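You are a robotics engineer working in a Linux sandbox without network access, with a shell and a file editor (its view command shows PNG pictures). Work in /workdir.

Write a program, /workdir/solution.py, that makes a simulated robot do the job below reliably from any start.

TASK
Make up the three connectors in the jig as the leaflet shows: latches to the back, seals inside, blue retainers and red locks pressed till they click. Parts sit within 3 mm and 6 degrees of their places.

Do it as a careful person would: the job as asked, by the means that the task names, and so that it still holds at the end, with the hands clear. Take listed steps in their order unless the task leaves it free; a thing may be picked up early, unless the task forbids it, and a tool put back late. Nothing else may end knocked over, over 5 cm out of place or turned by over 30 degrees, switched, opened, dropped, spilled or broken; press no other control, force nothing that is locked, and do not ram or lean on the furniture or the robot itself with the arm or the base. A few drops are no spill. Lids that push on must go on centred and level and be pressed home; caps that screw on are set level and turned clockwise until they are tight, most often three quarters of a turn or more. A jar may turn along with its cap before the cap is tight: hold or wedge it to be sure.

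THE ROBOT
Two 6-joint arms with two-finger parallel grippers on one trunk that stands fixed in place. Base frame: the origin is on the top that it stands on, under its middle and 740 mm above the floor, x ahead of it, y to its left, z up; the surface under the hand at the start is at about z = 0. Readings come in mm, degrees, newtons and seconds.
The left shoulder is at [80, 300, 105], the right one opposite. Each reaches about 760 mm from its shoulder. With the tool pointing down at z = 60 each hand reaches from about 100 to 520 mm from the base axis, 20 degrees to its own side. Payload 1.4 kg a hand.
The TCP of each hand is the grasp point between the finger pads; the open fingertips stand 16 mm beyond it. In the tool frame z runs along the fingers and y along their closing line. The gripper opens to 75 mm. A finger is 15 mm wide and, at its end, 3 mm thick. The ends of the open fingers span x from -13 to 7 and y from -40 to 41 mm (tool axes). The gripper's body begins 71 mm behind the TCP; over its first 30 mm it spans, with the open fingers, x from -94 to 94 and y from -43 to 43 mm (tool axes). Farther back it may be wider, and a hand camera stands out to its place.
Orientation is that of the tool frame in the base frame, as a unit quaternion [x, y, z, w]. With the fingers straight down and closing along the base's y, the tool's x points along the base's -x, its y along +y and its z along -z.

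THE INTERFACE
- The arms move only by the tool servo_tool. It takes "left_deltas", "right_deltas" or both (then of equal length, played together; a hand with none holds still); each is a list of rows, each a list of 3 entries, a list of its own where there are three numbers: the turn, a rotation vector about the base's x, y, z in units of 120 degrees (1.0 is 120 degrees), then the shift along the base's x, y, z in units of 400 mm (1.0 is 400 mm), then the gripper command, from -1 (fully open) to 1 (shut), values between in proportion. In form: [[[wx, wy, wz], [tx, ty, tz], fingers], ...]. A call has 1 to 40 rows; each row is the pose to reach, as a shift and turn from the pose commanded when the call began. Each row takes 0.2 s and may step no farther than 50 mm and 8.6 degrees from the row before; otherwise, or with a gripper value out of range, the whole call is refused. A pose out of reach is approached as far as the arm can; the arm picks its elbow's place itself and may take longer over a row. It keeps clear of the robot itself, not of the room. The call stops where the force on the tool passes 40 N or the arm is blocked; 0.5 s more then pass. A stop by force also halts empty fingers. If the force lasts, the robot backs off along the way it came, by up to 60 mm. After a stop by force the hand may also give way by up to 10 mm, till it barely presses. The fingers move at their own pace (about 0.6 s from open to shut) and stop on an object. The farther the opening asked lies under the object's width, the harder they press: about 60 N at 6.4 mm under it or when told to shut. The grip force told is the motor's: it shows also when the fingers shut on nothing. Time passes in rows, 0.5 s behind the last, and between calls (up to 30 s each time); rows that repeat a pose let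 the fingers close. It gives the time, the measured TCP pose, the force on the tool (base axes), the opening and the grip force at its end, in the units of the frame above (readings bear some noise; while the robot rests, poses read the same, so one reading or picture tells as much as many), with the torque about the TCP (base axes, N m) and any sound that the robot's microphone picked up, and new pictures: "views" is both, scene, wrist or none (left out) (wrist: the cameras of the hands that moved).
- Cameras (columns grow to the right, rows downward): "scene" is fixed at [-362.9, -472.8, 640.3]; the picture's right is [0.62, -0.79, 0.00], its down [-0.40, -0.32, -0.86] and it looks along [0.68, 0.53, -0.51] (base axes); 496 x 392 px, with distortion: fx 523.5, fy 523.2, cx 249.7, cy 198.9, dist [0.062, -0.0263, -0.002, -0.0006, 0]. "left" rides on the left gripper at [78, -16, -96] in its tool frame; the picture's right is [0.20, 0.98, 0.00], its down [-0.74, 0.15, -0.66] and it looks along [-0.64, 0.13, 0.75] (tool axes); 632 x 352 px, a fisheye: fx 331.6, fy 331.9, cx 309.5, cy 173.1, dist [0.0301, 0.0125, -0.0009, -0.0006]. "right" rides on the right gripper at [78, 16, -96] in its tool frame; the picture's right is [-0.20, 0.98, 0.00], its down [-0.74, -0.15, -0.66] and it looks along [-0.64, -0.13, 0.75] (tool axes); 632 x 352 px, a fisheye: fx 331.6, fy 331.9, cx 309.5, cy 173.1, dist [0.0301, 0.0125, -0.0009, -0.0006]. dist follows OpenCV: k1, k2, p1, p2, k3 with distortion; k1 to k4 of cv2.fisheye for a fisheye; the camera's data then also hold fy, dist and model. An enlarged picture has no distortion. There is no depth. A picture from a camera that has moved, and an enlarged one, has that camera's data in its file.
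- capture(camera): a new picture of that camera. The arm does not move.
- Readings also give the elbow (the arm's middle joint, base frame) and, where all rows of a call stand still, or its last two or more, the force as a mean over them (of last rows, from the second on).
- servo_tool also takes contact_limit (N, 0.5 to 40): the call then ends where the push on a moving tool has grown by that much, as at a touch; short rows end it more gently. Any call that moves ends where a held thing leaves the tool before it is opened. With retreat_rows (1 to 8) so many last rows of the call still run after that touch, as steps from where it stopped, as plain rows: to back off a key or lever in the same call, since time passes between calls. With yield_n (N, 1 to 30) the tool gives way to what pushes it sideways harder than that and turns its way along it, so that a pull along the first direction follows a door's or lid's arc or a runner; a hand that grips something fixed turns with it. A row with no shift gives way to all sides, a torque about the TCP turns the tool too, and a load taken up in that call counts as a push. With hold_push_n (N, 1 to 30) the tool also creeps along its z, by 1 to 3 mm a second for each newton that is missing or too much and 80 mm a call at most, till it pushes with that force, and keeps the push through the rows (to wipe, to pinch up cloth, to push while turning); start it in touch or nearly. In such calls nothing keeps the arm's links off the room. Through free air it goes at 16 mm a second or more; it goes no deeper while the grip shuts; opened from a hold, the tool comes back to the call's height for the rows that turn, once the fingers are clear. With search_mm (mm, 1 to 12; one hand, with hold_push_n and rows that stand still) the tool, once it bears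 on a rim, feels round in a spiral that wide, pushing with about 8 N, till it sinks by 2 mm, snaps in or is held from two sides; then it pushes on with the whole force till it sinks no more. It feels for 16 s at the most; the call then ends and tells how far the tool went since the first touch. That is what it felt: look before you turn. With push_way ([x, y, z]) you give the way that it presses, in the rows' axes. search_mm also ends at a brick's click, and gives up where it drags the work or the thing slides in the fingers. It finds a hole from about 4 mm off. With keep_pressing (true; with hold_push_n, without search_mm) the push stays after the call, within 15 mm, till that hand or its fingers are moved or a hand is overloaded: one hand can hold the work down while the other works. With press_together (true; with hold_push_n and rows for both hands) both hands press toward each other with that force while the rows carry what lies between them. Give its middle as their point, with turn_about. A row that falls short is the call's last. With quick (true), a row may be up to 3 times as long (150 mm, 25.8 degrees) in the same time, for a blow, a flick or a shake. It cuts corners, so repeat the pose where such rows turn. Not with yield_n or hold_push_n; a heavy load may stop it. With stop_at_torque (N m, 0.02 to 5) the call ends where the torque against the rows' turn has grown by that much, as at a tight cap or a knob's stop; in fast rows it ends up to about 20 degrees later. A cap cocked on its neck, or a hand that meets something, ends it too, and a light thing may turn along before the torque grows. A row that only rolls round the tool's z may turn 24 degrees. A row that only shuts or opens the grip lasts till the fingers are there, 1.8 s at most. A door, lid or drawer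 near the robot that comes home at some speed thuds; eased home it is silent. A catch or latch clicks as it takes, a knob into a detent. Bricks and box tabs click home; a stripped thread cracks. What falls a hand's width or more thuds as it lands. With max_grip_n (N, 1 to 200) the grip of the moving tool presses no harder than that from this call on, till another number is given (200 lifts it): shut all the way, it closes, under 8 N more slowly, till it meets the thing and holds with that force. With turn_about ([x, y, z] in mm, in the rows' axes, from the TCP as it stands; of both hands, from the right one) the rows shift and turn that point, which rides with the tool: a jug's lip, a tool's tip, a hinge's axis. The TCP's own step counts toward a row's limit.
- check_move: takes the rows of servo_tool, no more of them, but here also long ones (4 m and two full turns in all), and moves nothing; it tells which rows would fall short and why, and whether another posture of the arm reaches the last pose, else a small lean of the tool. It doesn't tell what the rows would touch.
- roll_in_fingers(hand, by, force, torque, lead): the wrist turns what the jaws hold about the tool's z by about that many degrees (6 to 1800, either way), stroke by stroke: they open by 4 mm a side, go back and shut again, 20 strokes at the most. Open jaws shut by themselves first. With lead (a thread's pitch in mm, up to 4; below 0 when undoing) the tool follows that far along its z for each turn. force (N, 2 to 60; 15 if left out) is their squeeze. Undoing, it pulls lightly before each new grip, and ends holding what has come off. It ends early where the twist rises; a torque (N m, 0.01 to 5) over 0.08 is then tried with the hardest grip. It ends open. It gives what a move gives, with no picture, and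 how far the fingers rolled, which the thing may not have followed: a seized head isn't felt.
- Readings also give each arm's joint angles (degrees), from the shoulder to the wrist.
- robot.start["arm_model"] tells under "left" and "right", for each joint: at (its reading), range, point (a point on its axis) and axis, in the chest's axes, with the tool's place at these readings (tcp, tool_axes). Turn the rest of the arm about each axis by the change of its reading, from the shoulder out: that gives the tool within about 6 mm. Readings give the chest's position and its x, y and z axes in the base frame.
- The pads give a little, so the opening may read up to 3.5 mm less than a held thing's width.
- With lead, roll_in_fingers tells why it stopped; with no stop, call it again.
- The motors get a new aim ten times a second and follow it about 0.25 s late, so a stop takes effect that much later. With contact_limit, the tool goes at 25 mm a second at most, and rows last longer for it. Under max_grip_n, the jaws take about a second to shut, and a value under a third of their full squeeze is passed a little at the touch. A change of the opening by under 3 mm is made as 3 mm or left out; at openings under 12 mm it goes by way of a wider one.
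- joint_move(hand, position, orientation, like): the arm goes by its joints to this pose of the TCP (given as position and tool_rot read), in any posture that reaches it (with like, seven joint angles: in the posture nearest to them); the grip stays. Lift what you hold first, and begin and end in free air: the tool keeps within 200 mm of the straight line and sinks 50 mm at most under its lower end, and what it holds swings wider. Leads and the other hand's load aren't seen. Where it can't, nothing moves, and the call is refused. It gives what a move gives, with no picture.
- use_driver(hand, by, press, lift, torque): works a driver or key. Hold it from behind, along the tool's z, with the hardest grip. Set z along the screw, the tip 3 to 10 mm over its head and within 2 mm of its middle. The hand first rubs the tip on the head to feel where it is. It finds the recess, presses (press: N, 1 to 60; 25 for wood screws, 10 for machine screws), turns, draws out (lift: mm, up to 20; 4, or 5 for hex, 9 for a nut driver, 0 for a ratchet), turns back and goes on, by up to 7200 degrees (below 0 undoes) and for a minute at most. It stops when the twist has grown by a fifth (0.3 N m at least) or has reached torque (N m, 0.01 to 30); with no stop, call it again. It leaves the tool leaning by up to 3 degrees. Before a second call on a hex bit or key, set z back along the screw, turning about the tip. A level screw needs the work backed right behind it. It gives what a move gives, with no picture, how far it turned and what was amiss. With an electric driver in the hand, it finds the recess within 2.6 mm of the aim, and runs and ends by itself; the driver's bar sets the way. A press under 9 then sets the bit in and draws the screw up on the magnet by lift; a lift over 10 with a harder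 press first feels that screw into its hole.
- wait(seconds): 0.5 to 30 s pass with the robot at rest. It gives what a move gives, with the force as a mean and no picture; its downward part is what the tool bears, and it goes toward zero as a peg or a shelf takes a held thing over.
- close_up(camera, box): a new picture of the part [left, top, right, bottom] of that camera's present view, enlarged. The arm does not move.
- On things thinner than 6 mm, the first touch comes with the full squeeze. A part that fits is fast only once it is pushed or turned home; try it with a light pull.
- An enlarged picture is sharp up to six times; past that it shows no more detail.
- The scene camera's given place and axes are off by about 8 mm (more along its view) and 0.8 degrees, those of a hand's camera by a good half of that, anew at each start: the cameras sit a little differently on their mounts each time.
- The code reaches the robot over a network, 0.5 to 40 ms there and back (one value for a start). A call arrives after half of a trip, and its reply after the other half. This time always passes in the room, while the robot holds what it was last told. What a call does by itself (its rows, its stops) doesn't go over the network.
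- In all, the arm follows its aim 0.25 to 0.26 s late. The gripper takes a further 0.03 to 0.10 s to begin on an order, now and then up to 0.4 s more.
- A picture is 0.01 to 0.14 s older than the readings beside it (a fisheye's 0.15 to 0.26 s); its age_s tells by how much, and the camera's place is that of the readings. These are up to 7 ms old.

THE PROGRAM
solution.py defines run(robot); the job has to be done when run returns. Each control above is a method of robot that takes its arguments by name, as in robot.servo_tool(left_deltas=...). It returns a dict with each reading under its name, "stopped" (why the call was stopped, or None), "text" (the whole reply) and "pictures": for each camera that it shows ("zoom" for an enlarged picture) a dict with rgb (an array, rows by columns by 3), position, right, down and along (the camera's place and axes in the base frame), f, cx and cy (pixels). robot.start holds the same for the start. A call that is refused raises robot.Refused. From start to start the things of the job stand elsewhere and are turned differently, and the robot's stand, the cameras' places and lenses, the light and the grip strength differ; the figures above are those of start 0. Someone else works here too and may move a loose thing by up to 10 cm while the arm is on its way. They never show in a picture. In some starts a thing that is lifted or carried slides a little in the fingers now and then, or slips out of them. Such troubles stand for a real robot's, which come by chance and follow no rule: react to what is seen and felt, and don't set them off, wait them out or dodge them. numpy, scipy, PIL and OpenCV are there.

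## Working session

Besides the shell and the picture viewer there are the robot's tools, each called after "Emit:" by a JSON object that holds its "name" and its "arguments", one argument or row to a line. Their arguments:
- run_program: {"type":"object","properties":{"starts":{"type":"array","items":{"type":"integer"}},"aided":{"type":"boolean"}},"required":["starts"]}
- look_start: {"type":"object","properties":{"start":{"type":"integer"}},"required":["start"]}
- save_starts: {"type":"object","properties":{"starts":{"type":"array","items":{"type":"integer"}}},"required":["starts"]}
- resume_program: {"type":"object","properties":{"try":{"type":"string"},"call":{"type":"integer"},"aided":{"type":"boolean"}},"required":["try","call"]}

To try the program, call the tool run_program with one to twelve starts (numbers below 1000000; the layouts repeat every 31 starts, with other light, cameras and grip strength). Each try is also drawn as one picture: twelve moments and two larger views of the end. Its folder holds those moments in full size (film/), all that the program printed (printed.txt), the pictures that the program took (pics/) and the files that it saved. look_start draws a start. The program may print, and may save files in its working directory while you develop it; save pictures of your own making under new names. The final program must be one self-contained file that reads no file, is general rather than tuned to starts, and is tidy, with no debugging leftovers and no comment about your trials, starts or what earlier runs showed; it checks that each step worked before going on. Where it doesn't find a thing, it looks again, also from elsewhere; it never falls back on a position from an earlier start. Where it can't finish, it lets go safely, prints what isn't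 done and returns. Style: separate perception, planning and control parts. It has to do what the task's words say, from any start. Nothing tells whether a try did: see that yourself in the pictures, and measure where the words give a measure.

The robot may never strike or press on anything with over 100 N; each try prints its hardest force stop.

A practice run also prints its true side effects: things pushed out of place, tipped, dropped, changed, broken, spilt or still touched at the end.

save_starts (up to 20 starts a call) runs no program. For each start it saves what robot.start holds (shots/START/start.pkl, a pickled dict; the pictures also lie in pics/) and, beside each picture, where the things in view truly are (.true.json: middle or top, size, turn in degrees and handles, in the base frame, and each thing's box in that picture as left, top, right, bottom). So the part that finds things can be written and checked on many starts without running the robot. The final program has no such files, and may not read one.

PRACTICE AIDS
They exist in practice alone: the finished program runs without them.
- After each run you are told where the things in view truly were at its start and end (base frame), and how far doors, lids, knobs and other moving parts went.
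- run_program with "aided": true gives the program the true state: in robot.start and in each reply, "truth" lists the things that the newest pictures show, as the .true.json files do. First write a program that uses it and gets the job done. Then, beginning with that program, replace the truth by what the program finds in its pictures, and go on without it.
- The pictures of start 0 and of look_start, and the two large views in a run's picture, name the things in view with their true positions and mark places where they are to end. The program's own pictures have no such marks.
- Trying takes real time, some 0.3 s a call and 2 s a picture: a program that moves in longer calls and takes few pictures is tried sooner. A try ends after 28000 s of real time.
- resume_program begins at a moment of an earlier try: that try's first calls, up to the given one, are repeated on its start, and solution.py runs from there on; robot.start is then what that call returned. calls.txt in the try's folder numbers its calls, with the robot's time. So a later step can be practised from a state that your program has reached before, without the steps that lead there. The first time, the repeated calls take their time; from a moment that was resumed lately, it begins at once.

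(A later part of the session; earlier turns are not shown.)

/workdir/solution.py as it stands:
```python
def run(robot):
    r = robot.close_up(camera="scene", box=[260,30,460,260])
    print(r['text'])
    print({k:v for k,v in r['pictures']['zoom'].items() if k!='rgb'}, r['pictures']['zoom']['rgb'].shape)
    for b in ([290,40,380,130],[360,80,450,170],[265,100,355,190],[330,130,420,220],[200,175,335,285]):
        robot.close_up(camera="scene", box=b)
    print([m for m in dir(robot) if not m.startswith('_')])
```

Emit:
{"name": "run_program", "arguments": {
  "starts": [12],
  "aided": true
}}

```text
start 12: the program ran to its end; ended at 0 s after 6 calls; force stops 0; side effects: none; picture: runs/003_start12/film.png
truly, at the start (base frame, mm): small connector housing middle [245.0, 558.0, 18.0], turned 58.0 degrees; small wire seal middle [98.0, 646.0, 5.0], turned -107.0 degrees; medium connector housing middle [483.0, 612.0, 18.0], turned 106.0 degrees; medium wire seal middle [242.0, 126.0, 5.0], turned -130.0 degrees; large connector housing middle [43.0, 492.0, 18.0], turned -125.0 degrees; large wire seal middle [356.0, 614.0, 5.0], turned -157.0 degrees; small retainer middle [337.0, 375.0, 7.0], turned -118.0 degrees; small latch lock middle [179.0, 368.0, 5.0], turned -30.0 degrees; medium retainer middle [126.0, 392.0, 7.0], turned -165.0 degrees; medium latch lock middle [293.0, 89.0, 5.0], turned 153.0 degrees; large retainer middle [474.0, 41.0, 7.0], turned 12.0 degrees; large latch lock middle [371.0, 541.0, 5.0], turned 59.0 degrees; brake hub middle [371.0, -312.0, 9.0], turned -180.0 degrees; yellow wire reel middle [315.0, -258.0, 23.0], turned 180.0 degrees; brake hub middle [371.0, -385.0, 9.0], turned -180.0 degrees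; brake hub middle [308.0, -175.0, 9.0], turned -180.0 degrees
truly, at the end (base frame, mm): small connector housing middle [245.0, 558.0, 18.0], turned 58.0 degrees; small wire seal middle [98.0, 646.0, 5.0], turned -107.0 degrees; medium connector housing middle [483.0, 612.0, 18.0], turned 106.0 degrees; medium wire seal middle [242.0, 126.0, 5.0], turned -130.0 degrees; large connector housing middle [43.0, 492.0, 18.0], turned -125.0 degrees; large wire seal middle [356.0, 614.0, 5.0], turned -157.0 degrees; small retainer middle [337.0, 375.0, 7.0], turned -118.0 degrees; small latch lock middle [179.0, 368.0, 5.0], turned -30.0 degrees; medium retainer middle [126.0, 392.0, 7.0], turned -165.0 degrees; medium latch lock middle [293.0, 89.0, 5.0], turned 153.0 degrees; large retainer middle [474.0, 41.0, 7.0], turned 12.0 degrees; large latch lock middle [371.0, 541.0, 5.0], turned 59.0 degrees; brake hub middle [371.0, -312.0, 9.0], turned -180.0 degrees; yellow wire reel middle [315.0, -258.0, 23.0], turned 180.0 degrees; brake hub middle [371.0, -385.0, 9.0], turned -180.0 degrees; brake hub middle [308.0, -175.0, 9.0], turned -180.0 degrees
1.70 times; it has an f, cx and cy of its own
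{'position': array([-184.1, -197.3,  979.7]), 'right': array([ 0.7848, -0.6198,  0.    ]), 'down': array([-0.4801, -0.6079, -0.6325]), 'along': array([ 0.392 ,  0.4964, -0.7746]), 'f': 887.6, 'cx': 66.3, 'cy': 284.1, 'age_s': 0.091} (388, 496, 3)
['Refused', 'start']
```

```bash
cd /workdir; ls -R runs/003_start12; cat runs/003_start12/calls.txt; python3 -c "
import cv2,glob,numpy as np
fs=sorted(glob.glob('runs/003_start12/pics/*zoom.png'))
ims=[cv2.imread(f) for f in fs]
print([i.shape for i in ims])
ims=[cv2.resize(i,(744,588),interpolation=cv2.INTER_CUBIC) for i in ims]
cv2.imwrite('tmp/a.png',np.vstack([np.hstack(ims[0:2]),np.hstack(ims[2:4]),np.hstack(ims[4:6])]))
"
```

```text
runs/003_start12:
calls.txt
film
film.png
pics
printed.txt
solution.py

runs/003_start12/film:
00_0s.png
01_0s.png
02_0s.png
03_0s.png
04_0s.png
05_0s.png
06_0s.png
07_0s.png
08_0s.png
09_0s.png
10_0s.png
11_0s.png

runs/003_start12/pics:
000_left.json
000_left.png
000_right.json
000_right.png
000_scene.json
000_scene.png
001_zoom.json
001_zoom.png
002_zoom.json
002_zoom.png
003_zoom.json
003_zoom.png
004_zoom.json
004_zoom.png
005_zoom.json
005_zoom.png
006_zoom.json
006_zoom.png
1 0.0 s close_up
2 0.1 s close_up
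3 0.1 s close_up
4 0.1 s close_up
5 0.2 s close_up
6 0.2 s close_up
[(388, 496, 3), (388, 496, 3), (388, 496, 3), (388, 496, 3), (388, 496, 3), (388, 496, 3)]
```

View /workdir/tmp/a.png

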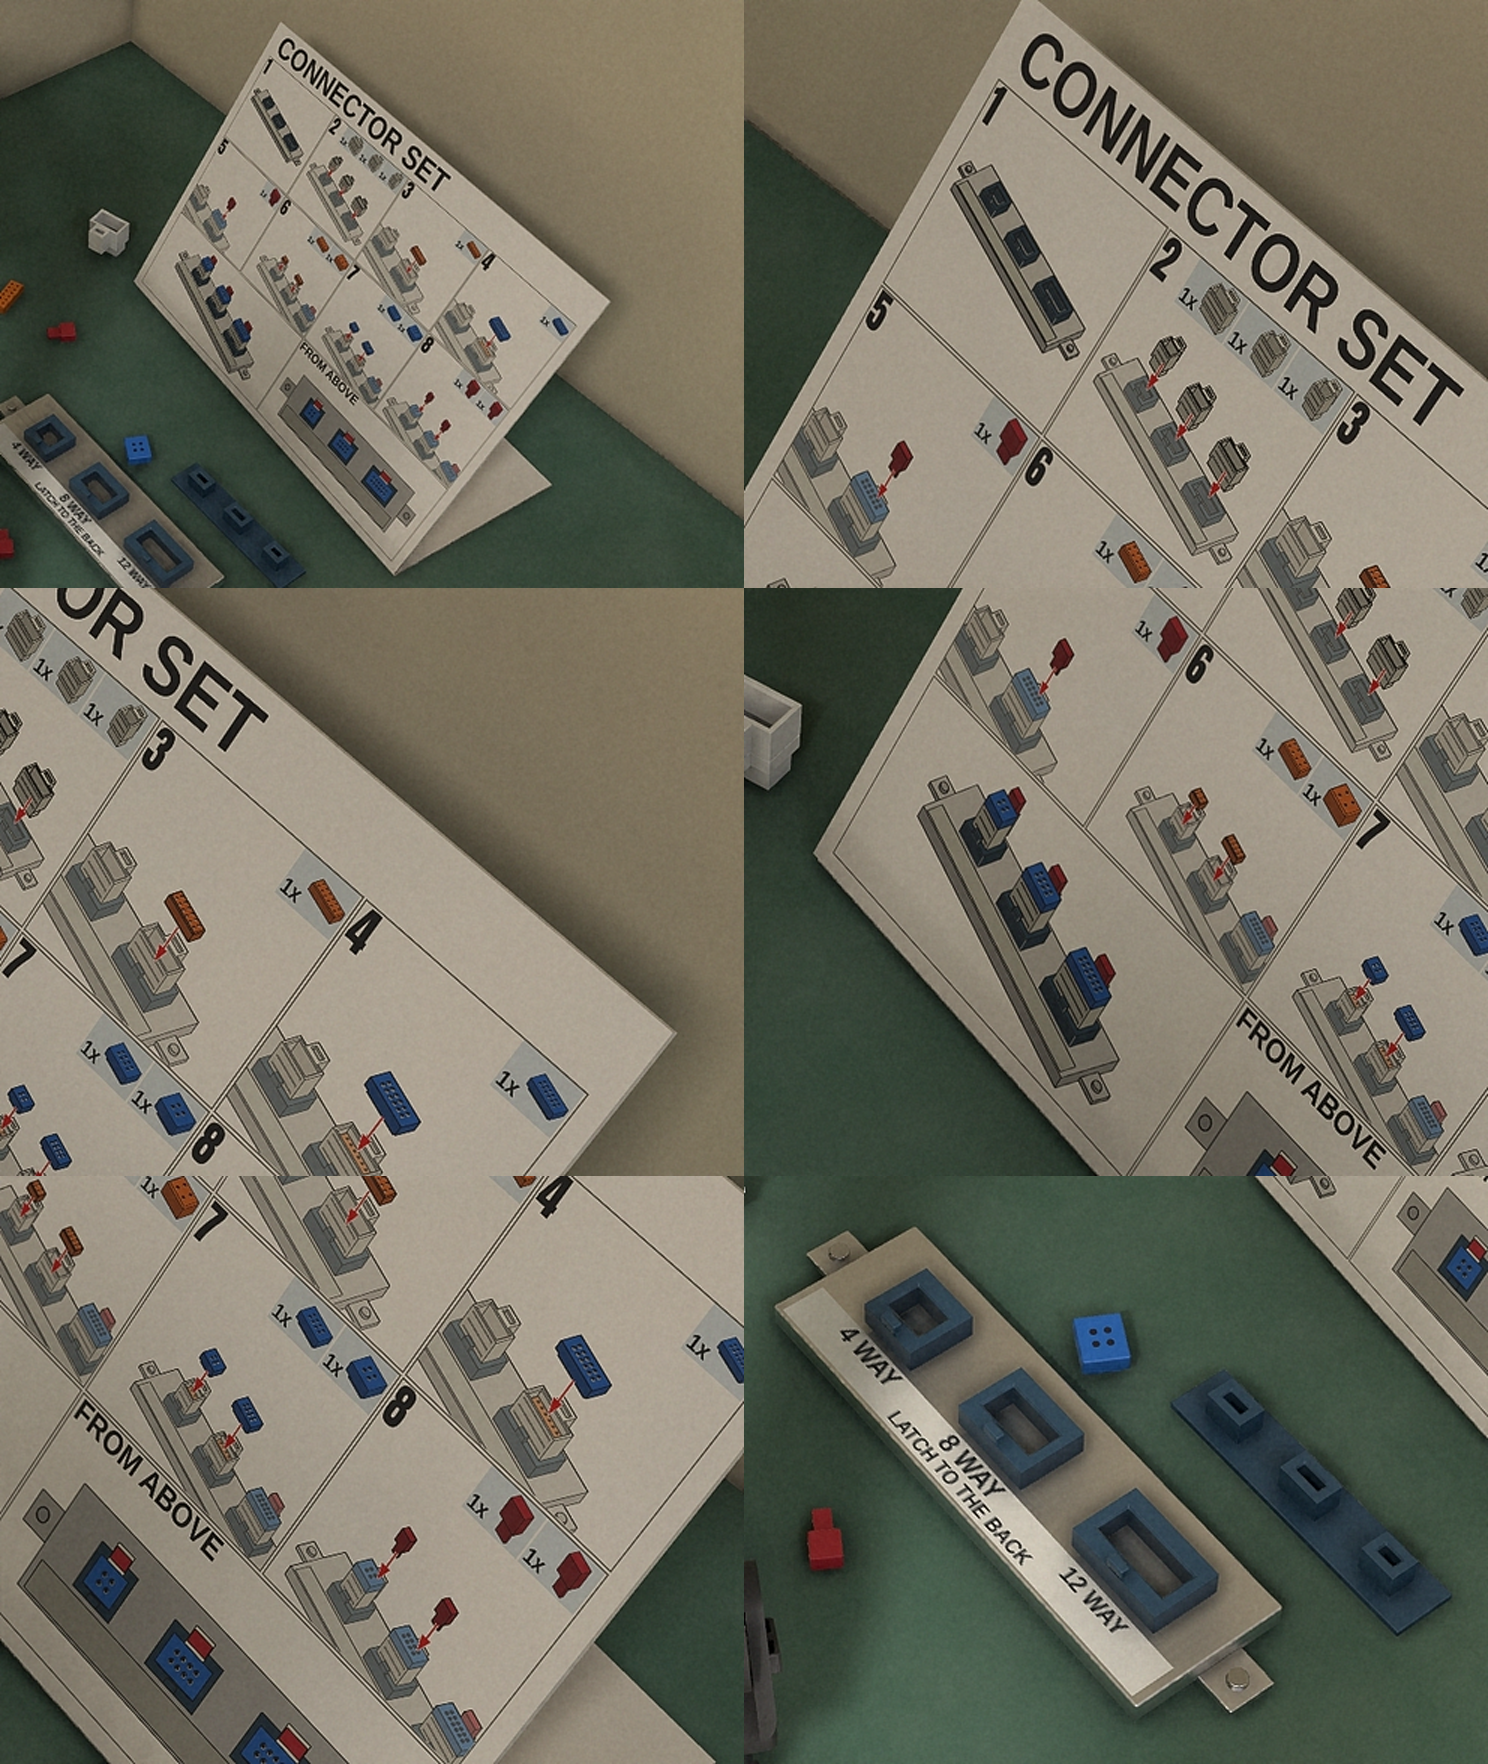

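```bash
cd /workdir; mkdir -p dev; cat > dev/base0.py <<'EOF'
import numpy as np, pickle, json, time
import cv2
from scipy.spatial.transform import Rotation as Rot
np.set_printoptions(precision=2, suppress=True, linewidth=200)
DOWN = np.diag([-1.0, 1.0, -1.0])
def rz(d): return Rot.from_euler('z', d, degrees=True).as_matrix()
def ry(d): return Rot.from_euler('y', d, degrees=True).as_matrix()
def rx(d): return Rot.from_euler('x', d, degrees=True).as_matrix()
def rv(R): return np.degrees(Rot.from_matrix(R).as_rotvec())
LOG=[]
class Arm:
    def __init__(s, robot, hand):
        s.r=robot; s.h=hand; s.last=robot.start; s.g=-1.0
    @property
    def p(s): return np.array(s.last[s.h+'_position'],float)
    @property
    def R(s): return Rot.from_quat(s.last[s.h+'_tool_rot']).as_matrix()
    @property
    def q(s): return np.array(s.last[s.h+'_joint angles'])
    def step(s, d=(0,0,0), w=(0,0,0), g=None, hold=1, mm=30, deg=7, **kw):
        d=np.array(d,float); w=np.array(w,float)
        if g is not None: s.g=g
        n=int(max(1,np.ceil(np.linalg.norm(d)/mm),np.ceil(np.linalg.norm(w)/deg)))
        rows=[[list(w*(i+1)/n/120),list(d*(i+1)/n/400),s.g] for i in range(n)]
        rows+= [rows[-1]]*hold
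        s.last=s.r.servo_tool(**{s.h+'_deltas':rows},**kw)
        return s.last
    def goto(s,p,R,it=2,**kw):
        for i in range(it):
            s.step(np.array(p)-s.p, rv(R@s.R.T),**kw)
    def show(s,tag=''):
        l=s.last
        print(tag,'p',s.p,'rv',rv(s.R@DOWN.T),'q',s.q,'F',l[s.h+'_ft_force'],'w',l[s.h+'_width'],l['stopped'])
    def cap(s,tag,cam=None):
        r=s.r.capture(camera=cam or s.h); LOG.append((tag,r,dict(s.last))); return r
    def zoom(s,tag,box,cam=None):
        r=s.r.close_up(camera=cam or s.h,box=[float(b) for b in box]); LOG.append((tag,r,dict(s.last))); return r
def dump():
    pickle.dump(LOG,open('log.pkl','wb'))
def project(cam,P):
    P=np.atleast_2d(P)-cam['position']
    X=P@np.array([cam['right'],cam['down'],cam['along']]).T
    x,y=X[:,0]/X[:,2],X[:,1]/X[:,2]
    if cam.get('model')=='fisheye':
        r=np.hypot(X[:,0],X[:,1])+1e-9; t=np.arctan2(r,X[:,2]); k=cam['dist']
        td=t*(1+k[0]*t**2+k[1]*t**4+k[2]*t**6+k[3]*t**8); x,y=X[:,0]/r*td,X[:,1]/r*td
    elif cam.get('model')=='radial':
        k=cam['dist']; r2=x*x+y*y; a=1+k[0]*r2+k[1]*r2**2+k[4]*r2**3
        x,y=x*a+2*k[2]*x*y+k[3]*(r2+2*x*x), y*a+k[2]*(r2+2*y*y)+2*k[3]*x*y
    return np.c_[cam['f']*x+cam['cx'],cam.get('fy',cam['f'])*y+cam['cy']]
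EOF
cat dev/base0.py > solution.py; cat >> solution.py <<'EOF'
def run(robot):
    print(robot.start['truth'])
    a=Arm(robot,'left'); a.show('start')
    sc=robot.start['pictures']['scene']
    a.goto([300,150,130],DOWN); a.show('over jig')
    print(a.last['text'])
    r=a.cap('jig'); print(r['text'])
    a.cap('scene','scene')
    u=project(sc,a.p+[20,0,50])[0]
    a.zoom('grip',[u[0]-75,u[1]-60,u[0]+75,u[1]+60],'scene')
    r=a.zoom('z',[216,60,416,170]); print(r['text']); print({k:v for k,v in r['pictures']['zoom'].items() if k!='rgb'}, r['pictures']['zoom']['rgb'].shape)
    r=a.zoom('z',[20,20,120,70]); print(r['text']); print({k:v for k,v in r['pictures']['zoom'].items() if k!='rgb'}, r['pictures']['zoom']['rgb'].shape)
    a.goto([300,150,130],rz(-90)@DOWN,g=1); a.show('turned')
    a.zoom('grip',[u[0]-75,u[1]-60,u[0]+75,u[1]+60],'scene')
    a.cap('jig')
    a.goto([260,150,80],DOWN); a.show('low')
    a.cap('jig')
    for ax in range(3):
        for sgn in (1,-1):
            p0=a.p
            out=[]
            for i in range(10):
                d=np.zeros(3); d[ax]=sgn*1.0
                a.step(d); out.append(a.p-p0)
            print('axis',ax,sgn); print(np.array(out).T, a.last['left_ft_force'])
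    dump()
EOF
```

```text
(no output)
```

Emit:
{"name": "run_program", "arguments": {
  "starts": [0],
  "aided": true
}}

```text
start 0: the program ran to its end; ended at 67 s after 74 calls; force stops 0; side effects: none; picture: runs/004_start0/film.png
truly, at the start (base frame, mm): small connector housing middle [207.0, 123.0, 18.0], turned -84.0 degrees; small wire seal middle [302.0, 362.0, 5.0], turned -124.0 degrees; medium connector housing middle [162.0, 229.0, 18.0], turned 140.0 degrees; medium wire seal middle [266.0, -21.0, 5.0], turned -155.0 degrees; large connector housing middle [202.0, 495.0, 18.0], turned 40.0 degrees; large wire seal middle [243.0, 340.0, 5.0], turned 104.0 degrees; small retainer middle [117.0, -21.0, 7.0], turned -87.0 degrees; small latch lock middle [365.0, 207.0, 5.0], turned -3.0 degrees; medium retainer middle [339.0, -54.0, 7.0], turned -47.0 degrees; medium latch lock middle [281.0, -77.0, 5.0], turned -16.0 degrees; large retainer middle [236.0, -153.0, 7.0], turned -16.0 degrees; large latch lock middle [362.0, -151.0, 5.0], turned 119.0 degrees; brake hub middle [308.0, -375.0, 9.0], turned -180.0 degrees; leaflet middle [567.0, 173.0, 133.0], turned -91.0 degrees; yellow wire reel middle [315.0, -458.0, 23.0], turned 180.0 degrees; blue wire reel middle [226.0, -375.0, 23.0], turned -180.0 degrees
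truly, at the end (base frame, mm): small connector housing middle [207.0, 123.0, 18.0], turned -84.0 degrees; small wire seal middle [302.0, 362.0, 5.0], turned -124.0 degrees; medium connector housing middle [162.0, 229.0, 18.0], turned 140.0 degrees; medium wire seal middle [266.0, -21.0, 5.0], turned -155.0 degrees; large connector housing middle [202.0, 495.0, 18.0], turned 40.0 degrees; large wire seal middle [243.0, 340.0, 5.0], turned 104.0 degrees; small retainer middle [117.0, -21.0, 7.0], turned -87.0 degrees; small latch lock middle [365.0, 207.0, 5.0], turned -3.0 degrees; medium retainer middle [339.0, -54.0, 7.0], turned -47.0 degrees; medium latch lock middle [281.0, -77.0, 5.0], turned -16.0 degrees; large retainer middle [236.0, -153.0, 7.0], turned -16.0 degrees; large latch lock middle [362.0, -151.0, 5.0], turned 119.0 degrees; brake hub middle [308.0, -375.0, 9.0], turned -180.0 degrees; yellow wire reel middle [315.0, -458.0, 23.0], turned 180.0 degrees; blue wire reel middle [226.0, -375.0, 23.0], turned -180.0 degrees; brake hub middle [371.0, -512.0, 9.0], turned -180.0 degrees
 75.0
left_finger_force: 0.0
left_joint angles: [27.8, 10.7, 0.0, 91.6, 77.6, 90.0, 27.9]
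left_elbow: [121.2, 268.0, 363.9]
right_position: [397.0, -295.3, 119.1]
right_tool_rot: [0.003, 1.0, 0.003, -0.017]
right_ft_force: [0.2, 0.2, -1.0]
right_ft_torque: [-0.01, 0.01, -0.02]
right_width: 75.0
right_finger_force: 0.0
right_joint angles: [0.5, 26.4, 0.0, 73.7, 81.9, 89.6, 0.8]
right_elbow: [197.0, -299.2, 342.0]
left joints allow a turn about the tool's z of: [150.0, -90.0]
chest position: [0.2, -0.1, 104.9]
chest axes: [[1.0, 0.0, 0.0], [0.0, 1.0, 0.0], [0.0, 0.0, 1.0]]
taken
2.96 times; it has an f, cx and cy of its own
{'position': array([222.6, 133.6, 226.6]), 'right': array([-0.21,  0.98, -0.  ]), 'down': array([0.74, 0.16, 0.66]), 'along': array([ 0.64,  0.14, -0.75]), 'f': 981.6, 'cx': 294.1, 'cy': 499.6, 'age_s': 0.196} (632, 632, 3)
3.25 times; it has an f, cx and cy of its own
{'position': array([222.6, 133.6, 226.6]), 'right': array([-0.21,  0.98, -0.  ]), 'down': array([0.74, 0.16, 0.66]), 'along': array([ 0.64,  0.14, -0.75]), 'f': 1076.6, 'cx': 1337.9, 'cy': 861.3, 'age_s': 0.193} (632, 632, 3)
turned p [298.  150.8 130.8] rv [  0.25   0.13 -89.92] q [ 39.2   7.6   0.   95.3  77.2  90.2 -50.7] F [1.0, -0.6, 0.5] w 0.0 None
low p [260.8 151.2  80.4] rv [0.34 0.   0.23] q [ 31.5   4.2   0.  110.5  65.5  90.3  31.6] F [3.1, -2.3, 0.6] w 0.0 None
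axis 0 1
[[ 0.4  0.6  1.6  1.9  2.4  3.4  4.4  5.2  5.9  6.5]
 [ 0.5  0.8  1.4  1.7  1.7  2.1  2.5  1.9  2.2  2.5]
 [ 0.  -0.1 -0.1 -0.1  0.   0.1 -0.3  0.1  0.   0. ]] [-4.8, 1.3, -0.4]
axis 0 -1
[[-0.1  0.  -0.2 -0.2 -0.4 -0.6 -1.8 -2.8 -3.3 -5.2]
 [-0.1 -0.3 -0.5 -0.7 -1.  -1.2 -0.5 -1.1 -0.9 -0.4]
 [ 0.   0.   0.   0.   0.  -0.3 -0.8 -0.4 -0.6 -1.7]] [3.7, -1.1, 0.2]
axis 1 1
[[ 0.   0.1  0.1  0.1  0.2 -0.1  0.3  0.2  0.2 -0.2]
 [ 0.2  0.4  0.9  1.3  1.8  2.8  4.   5.1  5.1  6.8]
 [ 0.1  0.3  0.7  0.7  0.4  0.7  0.9  1.1  1.   1.5]] [3.4, -2.9, 0.7]
axis 1 -1
[[-0.1 -0.1 -0.4 -0.7 -0.7 -1.1 -1.1 -2.3 -2.5 -2.6]
 [ 0.  -0.1 -0.4 -1.1 -1.2 -1.7 -1.9 -3.6 -4.1 -4.9]
 [-0.1 -0.1  0.   0.2  0.2  0.1  0.1  0.3  0.3  0.2]] [-2.3, 3.8, -0.7]
axis 2 1
[[ 0.1  0.1  1.3  1.6  1.7  1.3  0.8  1.5  1.8  1.4]
 [-0.6 -1.1 -1.7 -1.7 -1.9 -1.8 -1.5 -1.4 -2.  -1.8]
 [ 0.3  1.   1.8  2.8  3.4  4.5  5.   6.2  7.2  7.7]] [-1.9, 1.8, -2.0]
axis 2 -1
[[ 0.   0.1  0.2  0.2  0.3  1.2  1.2  1.1  1.9  1.9]
 [-0.1 -0.1 -0.2 -0.3 -0.4 -0.5 -0.9 -0.7 -1.1 -1.1]
 [ 0.   0.   0.  -0.1 -0.1 -0.1 -0.8 -2.1 -3.2 -3.3]] [0.9, 0.8, 1.7]
```

```bash
cd /workdir; head -c 2500 runs/004_start0/printed.txt; ls runs/004_start0 runs/004_start0/pics; cat > dev/mont.py <<'EOF'
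import cv2,sys,numpy as np,glob
def mont(ims,out,cols=3,w=None):
    H=max(i.shape[0] for i in ims); W=max(i.shape[1] for i in ims)
    rows=[]
    for r in range(0,len(ims),cols):
        row=ims[r:r+cols]; H=max(i.shape[0] for i in row)
        m=np.zeros((H,W*cols,3),np.uint8)
        for k,i in enumerate(row): m[:i.shape[0],k*W:k*W+i.shape[1]]=i
        rows.append(m)
    m=np.vstack(rows)
    if w and m.shape[1]>w: m=cv2.resize(m,None,fx=w/m.shape[1],fy=w/m.shape[1],interpolation=cv2.INTER_AREA)
    cv2.imwrite(out,m)
if __name__=='__main__':
    ims=[]
    for f in sys.argv[3:]:
        i=cv2.imread(f); cv2.putText(i,f.split('/')[-1][:-4],(3,15),0,0.5,(0,255,255),1); ims.append(i)
    mont(ims,sys.argv[1],int(sys.argv[2]),1900)
EOF
python3 dev/mont.py tmp/a.png 3 runs/004_start0/pics/0[0-9][1-9]*.png runs/004_start0/pics/010*.png
```

```text
[{'name': 'small connector housing', 'centre': [207.0, 123.0, 18.0], 'size': [26.0, 36.0, 36.0], 'yaw': -84.0, 'tilt': 0, 'foot_top_z': [0.0, 36.0]}, {'name': 'small wire seal', 'centre': [302.0, 362.0, 5.0], 'size': [19.0, 15.0, 10.0], 'yaw': -124.0, 'tilt': 0, 'foot_top_z': [0.0, 10.0]}, {'name': 'medium connector housing', 'centre': [162.0, 229.0, 18.0], 'size': [36.0, 36.0, 36.0], 'yaw': 140.0, 'tilt': 0, 'foot_top_z': [0.0, 36.0]}, {'name': 'medium wire seal', 'centre': [266.0, -21.0, 5.0], 'size': [29.0, 15.0, 10.0], 'yaw': -155.0, 'tilt': 0, 'foot_top_z': [0.0, 10.0]}, {'name': 'large connector housing', 'centre': [202.0, 495.0, 18.0], 'size': [46.0, 36.0, 36.0], 'yaw': 40.0, 'tilt': 0, 'foot_top_z': [0.0, 36.0]}, {'name': 'large wire seal', 'centre': [243.0, 340.0, 5.0], 'size': [39.0, 15.0, 10.0], 'yaw': 104.0, 'tilt': 0, 'foot_top_z': [0.0, 10.0]}, {'name': 'small retainer', 'centre': [117.0, -21.0, 7.0], 'size': [26.0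, 22.0, 14.0], 'yaw': -87.0, 'tilt': 0, 'foot_top_z': [0.0, 15.0]}, {'name': 'small latch lock', 'centre': [365.0, 207.0, 5.0], 'size': [14.0, 9.0, 28.0], 'yaw': -3.0, 'tilt': 90, 'foot_top_z': [0.0, 9.0]}, {'name': 'medium retainer', 'centre': [339.0, -54.0, 7.0], 'size': [36.0, 22.0, 14.0], 'yaw': -47.0, 'tilt': 0, 'foot_top_z': [0.0, 15.0]}, {'name': 'medium latch lock', 'centre': [281.0, -77.0, 5.0], 'size': [16.0, 9.0, 28.0], 'yaw': -16.0, 'tilt': 90, 'foot_top_z': [0.0, 9.0]}, {'name': 'large retainer', 'centre': [236.0, -153.0, 7.0], 'size': [46.0, 22.0, 14.0], 'yaw': -16.0, 'tilt': 0, 'foot_top_z': [0.0, 15.0]}, {'name': 'large latch lock', 'centre': [362.0, -151.0, 5.0], 'size': [19.0, 9.0, 28.0], 'yaw': 119.0, 'tilt': 90, 'foot_top_z': [0.0, 9.0]}, {'name': 'brake hub', 'centre': [308.0, -375.0, 9.0], 'size': [42.0, 42.0, 18.0], 'yaw': -180.0, 'tilt': 0, 'foot_top_z': [0.0, 18.0]}, {'name': 'leaflet', 'centre': [567.0, 173.0, 133.0], 'size': [420.0, 193.0, 265.0], 'yaw': -91.0, 'tilt': 0, 'foot_top_z': [0.0, 265.0]}, {'name': 'yellow wire reel', 'centre': [315.0, -458.0, 23.0], 'size': [56.0, 56.0, 46.0], 'yaw': 180.0, 'tilt': 0, 'foot_top_z': [0.0, 46.0]}, {'name': 'blue wire reel', 'centre': [226.0, -375.0, 23.0], 'size': [56.0, 56.0, 46.0], 'yaw': -180.0, 'tilt': 0, 'foot_top_z': [0.0, 46.0]}]
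start p [395.9 295.1 112.5] rv [-0.46  1.03  0.23] q [ 0.5 25.3  0.  76.6 79.3 89.5  0.7] F [-1.7, 0.6, -0.6] w 75.0 None
over jig p [300.8 150.1 130.5] rv [ 0.   -0.11  0.11] q [27.8 10.7  0.  91.6 77.6 90.  27.9] F [3.4, -0.9, 0runs/004_start0:
calls.txt
film
film.png
log.pkl
pics
printed.txt
solution.py

runs/004_start0/pics:
000_left.json
000_left.png
000_right.json
000_right.png
000_scene.json
000_scene.png
003_left.json
003_left.png
004_scene.json
004_scene.png
005_zoom.json
005_zoom.png
006_zoom.json
006_zoom.png
007_zoom.json
007_zoom.png
010_zoom.json
010_zoom.png
011_left.json
011_left.png
015_left.json
015_left.png
```

View /workdir/tmp/a.png

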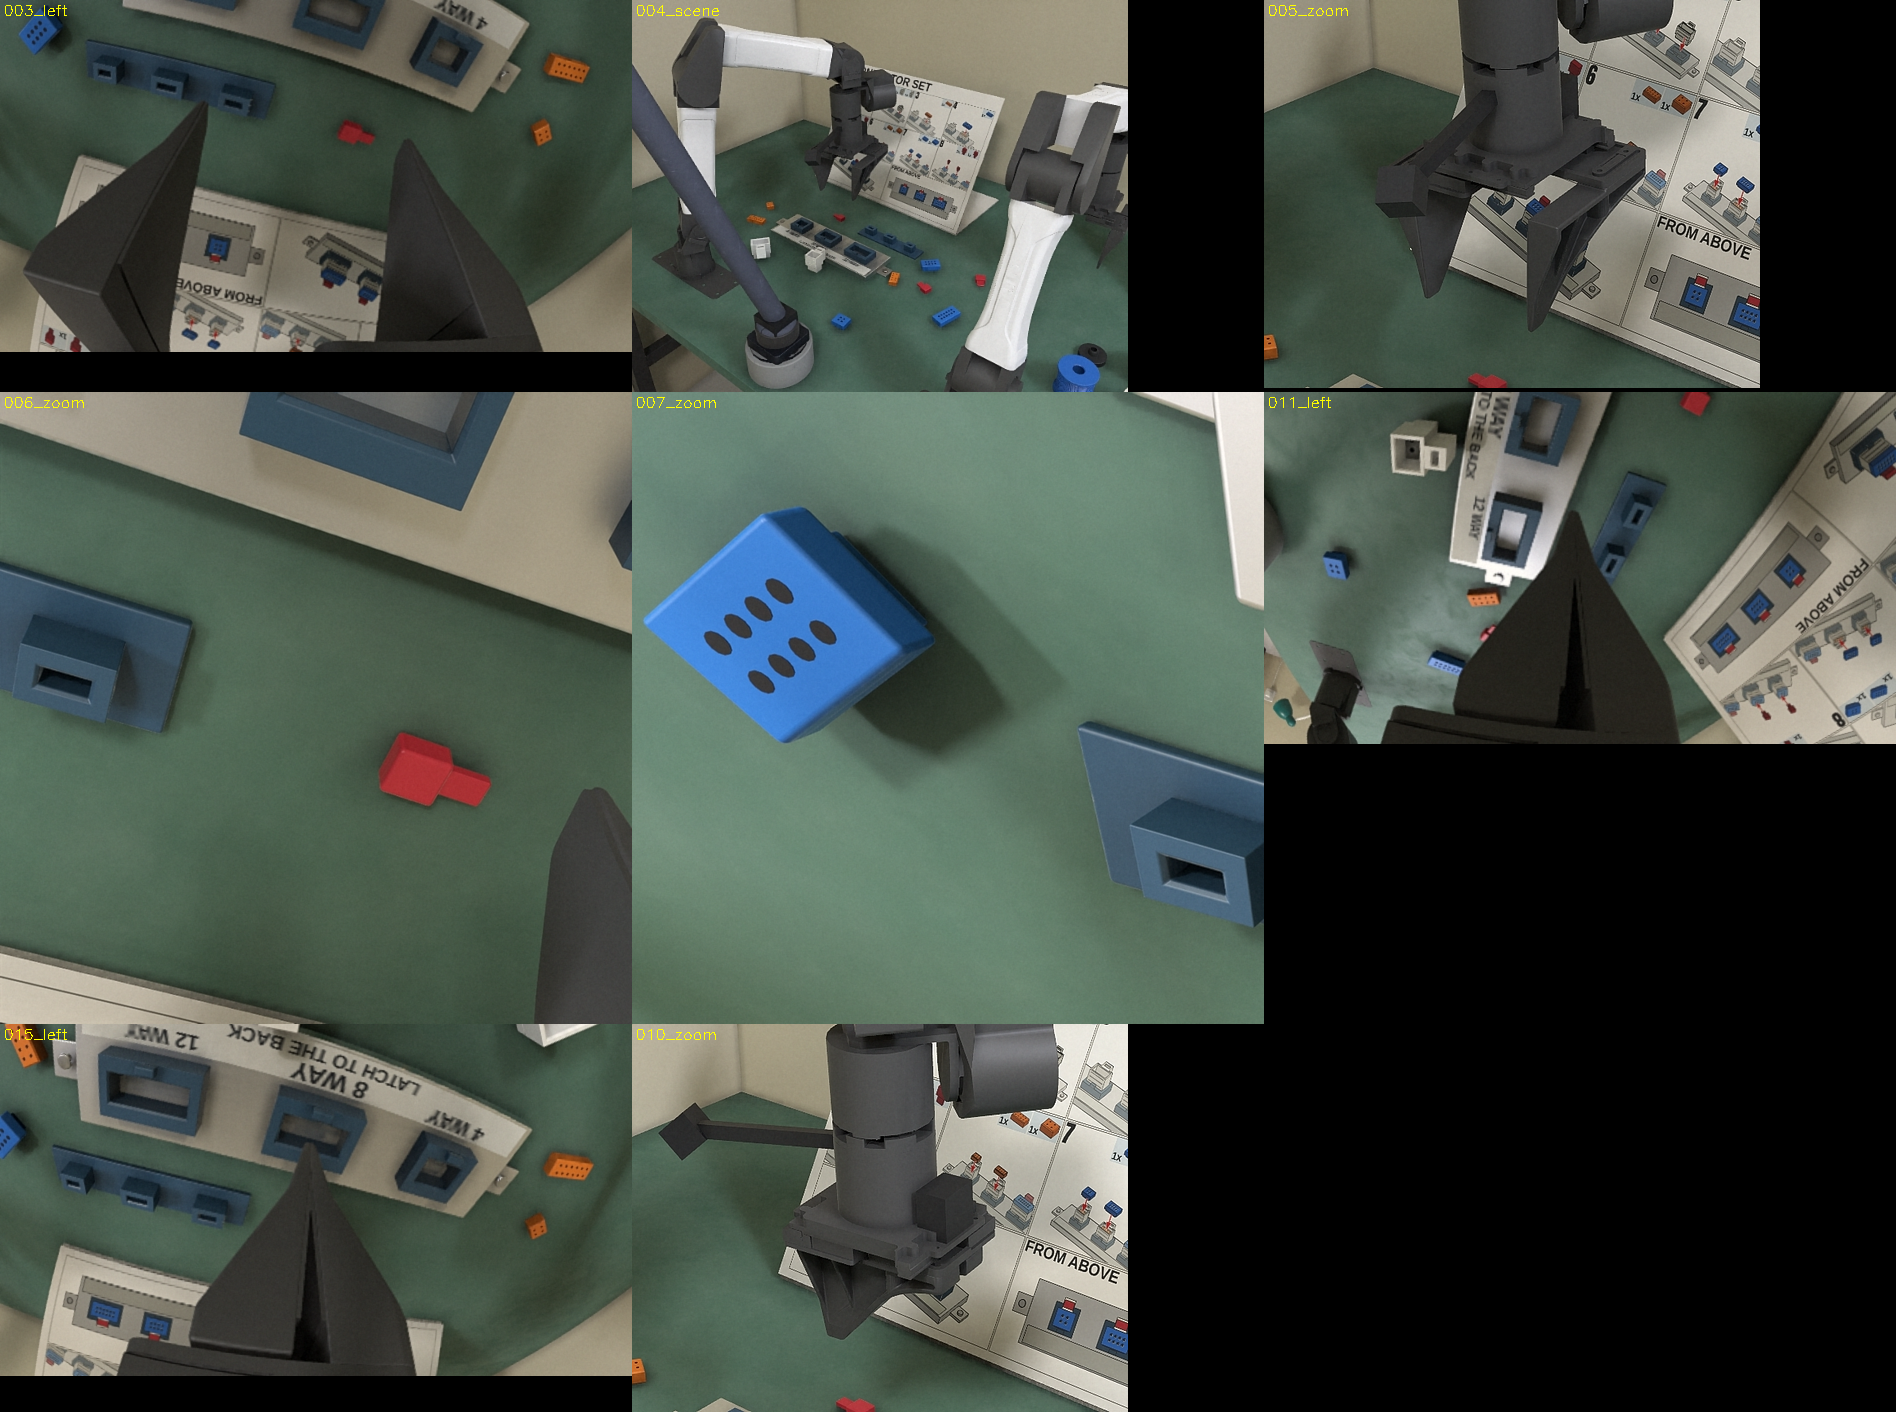

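```bash
cd /workdir; cat >> dev/base0.py <<'EOF'
CAMP={'left':np.array([78,-16,-96.]),'right':np.array([78,16,-96.])}
CAMA={'left':np.array([-.64,.13,.757]),'right':np.array([-.64,-.13,.757])}
def lookat(a,P,R,dist,tag,half=30):
    P=np.array(P,float)
    p=P-R@(CAMP[a.h]+CAMA[a.h]*dist)
    a.goto(p,R,it=2,g=-1)
    r=a.cap(tag+'_full'); cam=r['pictures'][a.h]
    u=project(cam,P)[0]; h=half/dist*331
    a.zoom(tag,[u[0]-h,u[1]-h,u[0]+h,u[1]+h]); a.show(tag)
EOF
cat dev/base0.py > solution.py; cat >> solution.py <<'EOF'
def run(robot):
    T={t['name']:t for t in robot.start['truth']}
    a=Arm(robot,'left')
    a.goto([300,300,150],DOWN)
    P=T['large connector housing']['centre']
    lookat(a,P,rz(54)@ry(35)@DOWN,165,'lh_top',45)
    for az in (-20,40,130):
        lookat(a,P,rz(az)@DOWN,180,'lh%d'%az,45)
    a.goto([250,400,150],rz(50)@DOWN)
    P=T['medium connector housing']['centre']
    a.goto([220,230,150],rz(-30)@DOWN)
    lookat(a,P,rz(-40)@DOWN,185,'mh',45)
    P=T['small connector housing']['centre']
    lookat(a,P,rz(-50)@ry(35)@DOWN,165,'sh_top',45)
    lookat(a,P,rz(-130)@DOWN,185,'sh',45)
    a.goto([250,250,150],rz(0)@DOWN)
    P=T['large wire seal']['centre']
    lookat(a,P,rz(10)@ry(35)@DOWN,150,'ls_top',40)
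    lookat(a,P,rz(50)@DOWN,160,'ls',40)
    P=T['small latch lock']['centre']
    lookat(a,P,rz(-20)@ry(20)@DOWN,150,'sl_top',35)
    lookat(a,P,rz(-60)@DOWN,160,'sl',35)
    lookat(a,[272,160,25],rz(-30)@ry(30)@DOWN,160,'nest',45)
    dump()
EOF
```

```text
(no output)
```

Emit:
{"name": "run_program", "arguments": {
  "starts": [0],
  "aided": true
}}

```text
start 0: the program ran to its end; ended at 57 s after 56 calls; force stops 1, the hardest at 40 N; side effects: none; picture: runs/005_start0/film.png
truly, at the start (base frame, mm): small connector housing middle [207.0, 123.0, 18.0], turned -84.0 degrees; small wire seal middle [302.0, 362.0, 5.0], turned -124.0 degrees; medium connector housing middle [162.0, 229.0, 18.0], turned 140.0 degrees; medium wire seal middle [266.0, -21.0, 5.0], turned -155.0 degrees; large connector housing middle [202.0, 495.0, 18.0], turned 40.0 degrees; large wire seal middle [243.0, 340.0, 5.0], turned 104.0 degrees; small retainer middle [117.0, -21.0, 7.0], turned -87.0 degrees; small latch lock middle [365.0, 207.0, 5.0], turned -3.0 degrees; medium retainer middle [339.0, -54.0, 7.0], turned -47.0 degrees; medium latch lock middle [281.0, -77.0, 5.0], turned -16.0 degrees; large retainer middle [236.0, -153.0, 7.0], turned -16.0 degrees; large latch lock middle [362.0, -151.0, 5.0], turned 119.0 degrees; brake hub middle [308.0, -375.0, 9.0], turned -180.0 degrees; leaflet middle [567.0, 173.0, 133.0], turned -91.0 degrees; yellow wire reel middle [315.0, -458.0, 23.0], turned 180.0 degrees; blue wire reel middle [226.0, -375.0, 23.0], turned -180.0 degrees
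truly, at the end (base frame, mm): small connector housing middle [207.0, 123.0, 18.0], turned -84.0 degrees; small wire seal middle [302.0, 362.0, 5.0], turned -124.0 degrees; medium connector housing middle [162.0, 229.0, 18.0], turned 140.0 degrees; medium wire seal middle [266.0, -21.0, 5.0], turned -155.0 degrees; large connector housing middle [259.0, 503.0, 18.0], turned 41.0 degrees; large wire seal middle [243.0, 340.0, 5.0], turned 104.0 degrees; small retainer middle [117.0, -21.0, 7.0], turned -87.0 degrees; small latch lock middle [365.0, 207.0, 5.0], turned -3.0 degrees; medium retainer middle [339.0, -54.0, 7.0], turned -47.0 degrees; medium latch lock middle [281.0, -77.0, 5.0], turned -16.0 degrees; large retainer middle [236.0, -153.0, 7.0], turned -16.0 degrees; large latch lock middle [362.0, -151.0, 5.0], turned 119.0 degrees; brake hub middle [308.0, -375.0, 9.0], turned -180.0 degrees; yellow wire reel middle [315.0, -458.0, 23.0], turned 180.0 degrees; blue wire reel middle [226.0, -375.0, 23.0], turned -180.0 degrees; brake hub middle [371.0, -512.0, 9.0], turned -180.0 degrees
lh_top p [209.  466.4  66. ] rv [-14.68  28.76  46.06] q [-48.6  29.3   0.   94.6  87.4  88.9  -1.7] F [-4.1, -5.1, -0.8] w 75.0 None
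lh-20 p [163.8 500.9  59.1] rv [  0.12  -0.23 -20.51] q [-52.   -6.2   0.  125.6  60.3  89.9 -72.5] F [3.7, 3.7, 0.8] w 75.0 None
lh40 p [177.7 465.1  57.6] rv [ 0.12 -0.23 39.88] q [-52.   -3.8   0.  123.7  59.9  89.9 -12.1] F [-1.0, -1.9, -1.2] w 75.0 None
lh130 p [231.2 471.6  58.6] rv [  0.    -0.14 130.31] q [-55.2  -2.8   0.  122.6  60.1  90.1  75.1] F [1.3, 3.9, -0.3] w 75.0 None
mh p [162.2 242.8  95.6] rv [  0.23   0.58 -36.72] q [ 31.4 -24.3   0.  130.4  74.5  90.1  -5.3] F [2.7, -0.2, 1.3] w 75.0 None
sh_top p [199.8 125.3  54.6] rv [ 15.48  31.55 -48.34] q [51.1 32.6  0.  94.1 87.3 90.   1.2] F [-3.1, 4.0, -1.0] w 75.0 None
sh p [227.4 159.   61.8] rv [  -0.29    0.14 -130.31] q [ 51.3  -8.8   0.  127.2  61.7  89.8 -79. ] F [1.0, -2.6, 0.1] w 75.0 None
ls_top p [238.9 336.   29.7] rv [-3.26 35.07  9.67] q [-10.8  28.3   0.  108.4  78.6  90.4  -0.7] F [-5.0, -1.5, 0.0] w 75.0 None
ls p [232.2 319.2  29.7] rv [ 0.   -0.12 50.16] q [-14.9 -10.2   0.  136.1  54.   90.   35.3] F [1.9, 1.1, -0.3] w 75.0 None
sl_top p [354.  206.3  27. ] rv [  3.59  19.68 -19.57] q [18.2 39.8  0.  80.  80.1 90.6 -1.4] F [-4.6, 1.7, -0.2] w 75.0 None
sl p [350.6 224.2  29.3] rv [ -0.48  -0.36 -60.  ] q [ 19.8  16.6   0.  107.7  55.6  89.5 -40.2] F [6.5, -1.8, 0.1] w 75.0 None
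nest p [316.4 209.6  57.4] rv [ 22.95  18.24 -34.83] q [ 30.3  31.6   0.   89.8  81.8 107.6  -1.6] F [3.1, -1.3, 1.0] w 72.0 stopped in row 4 (left hand): the force on the tool passed its limit at 40 N (the readings are from after the stop); the commanded pose is now the measured one
```

```bash
cd /workdir; python3 dev/mont.py tmp/a.png 3 $(ls runs/005_start0/pics/*zoom.png | head -9);  python3 dev/mont.py tmp/b.png 3 $(ls runs/005_start0/pics/*zoom.png | tail -3)
```

```text
(no output)
```

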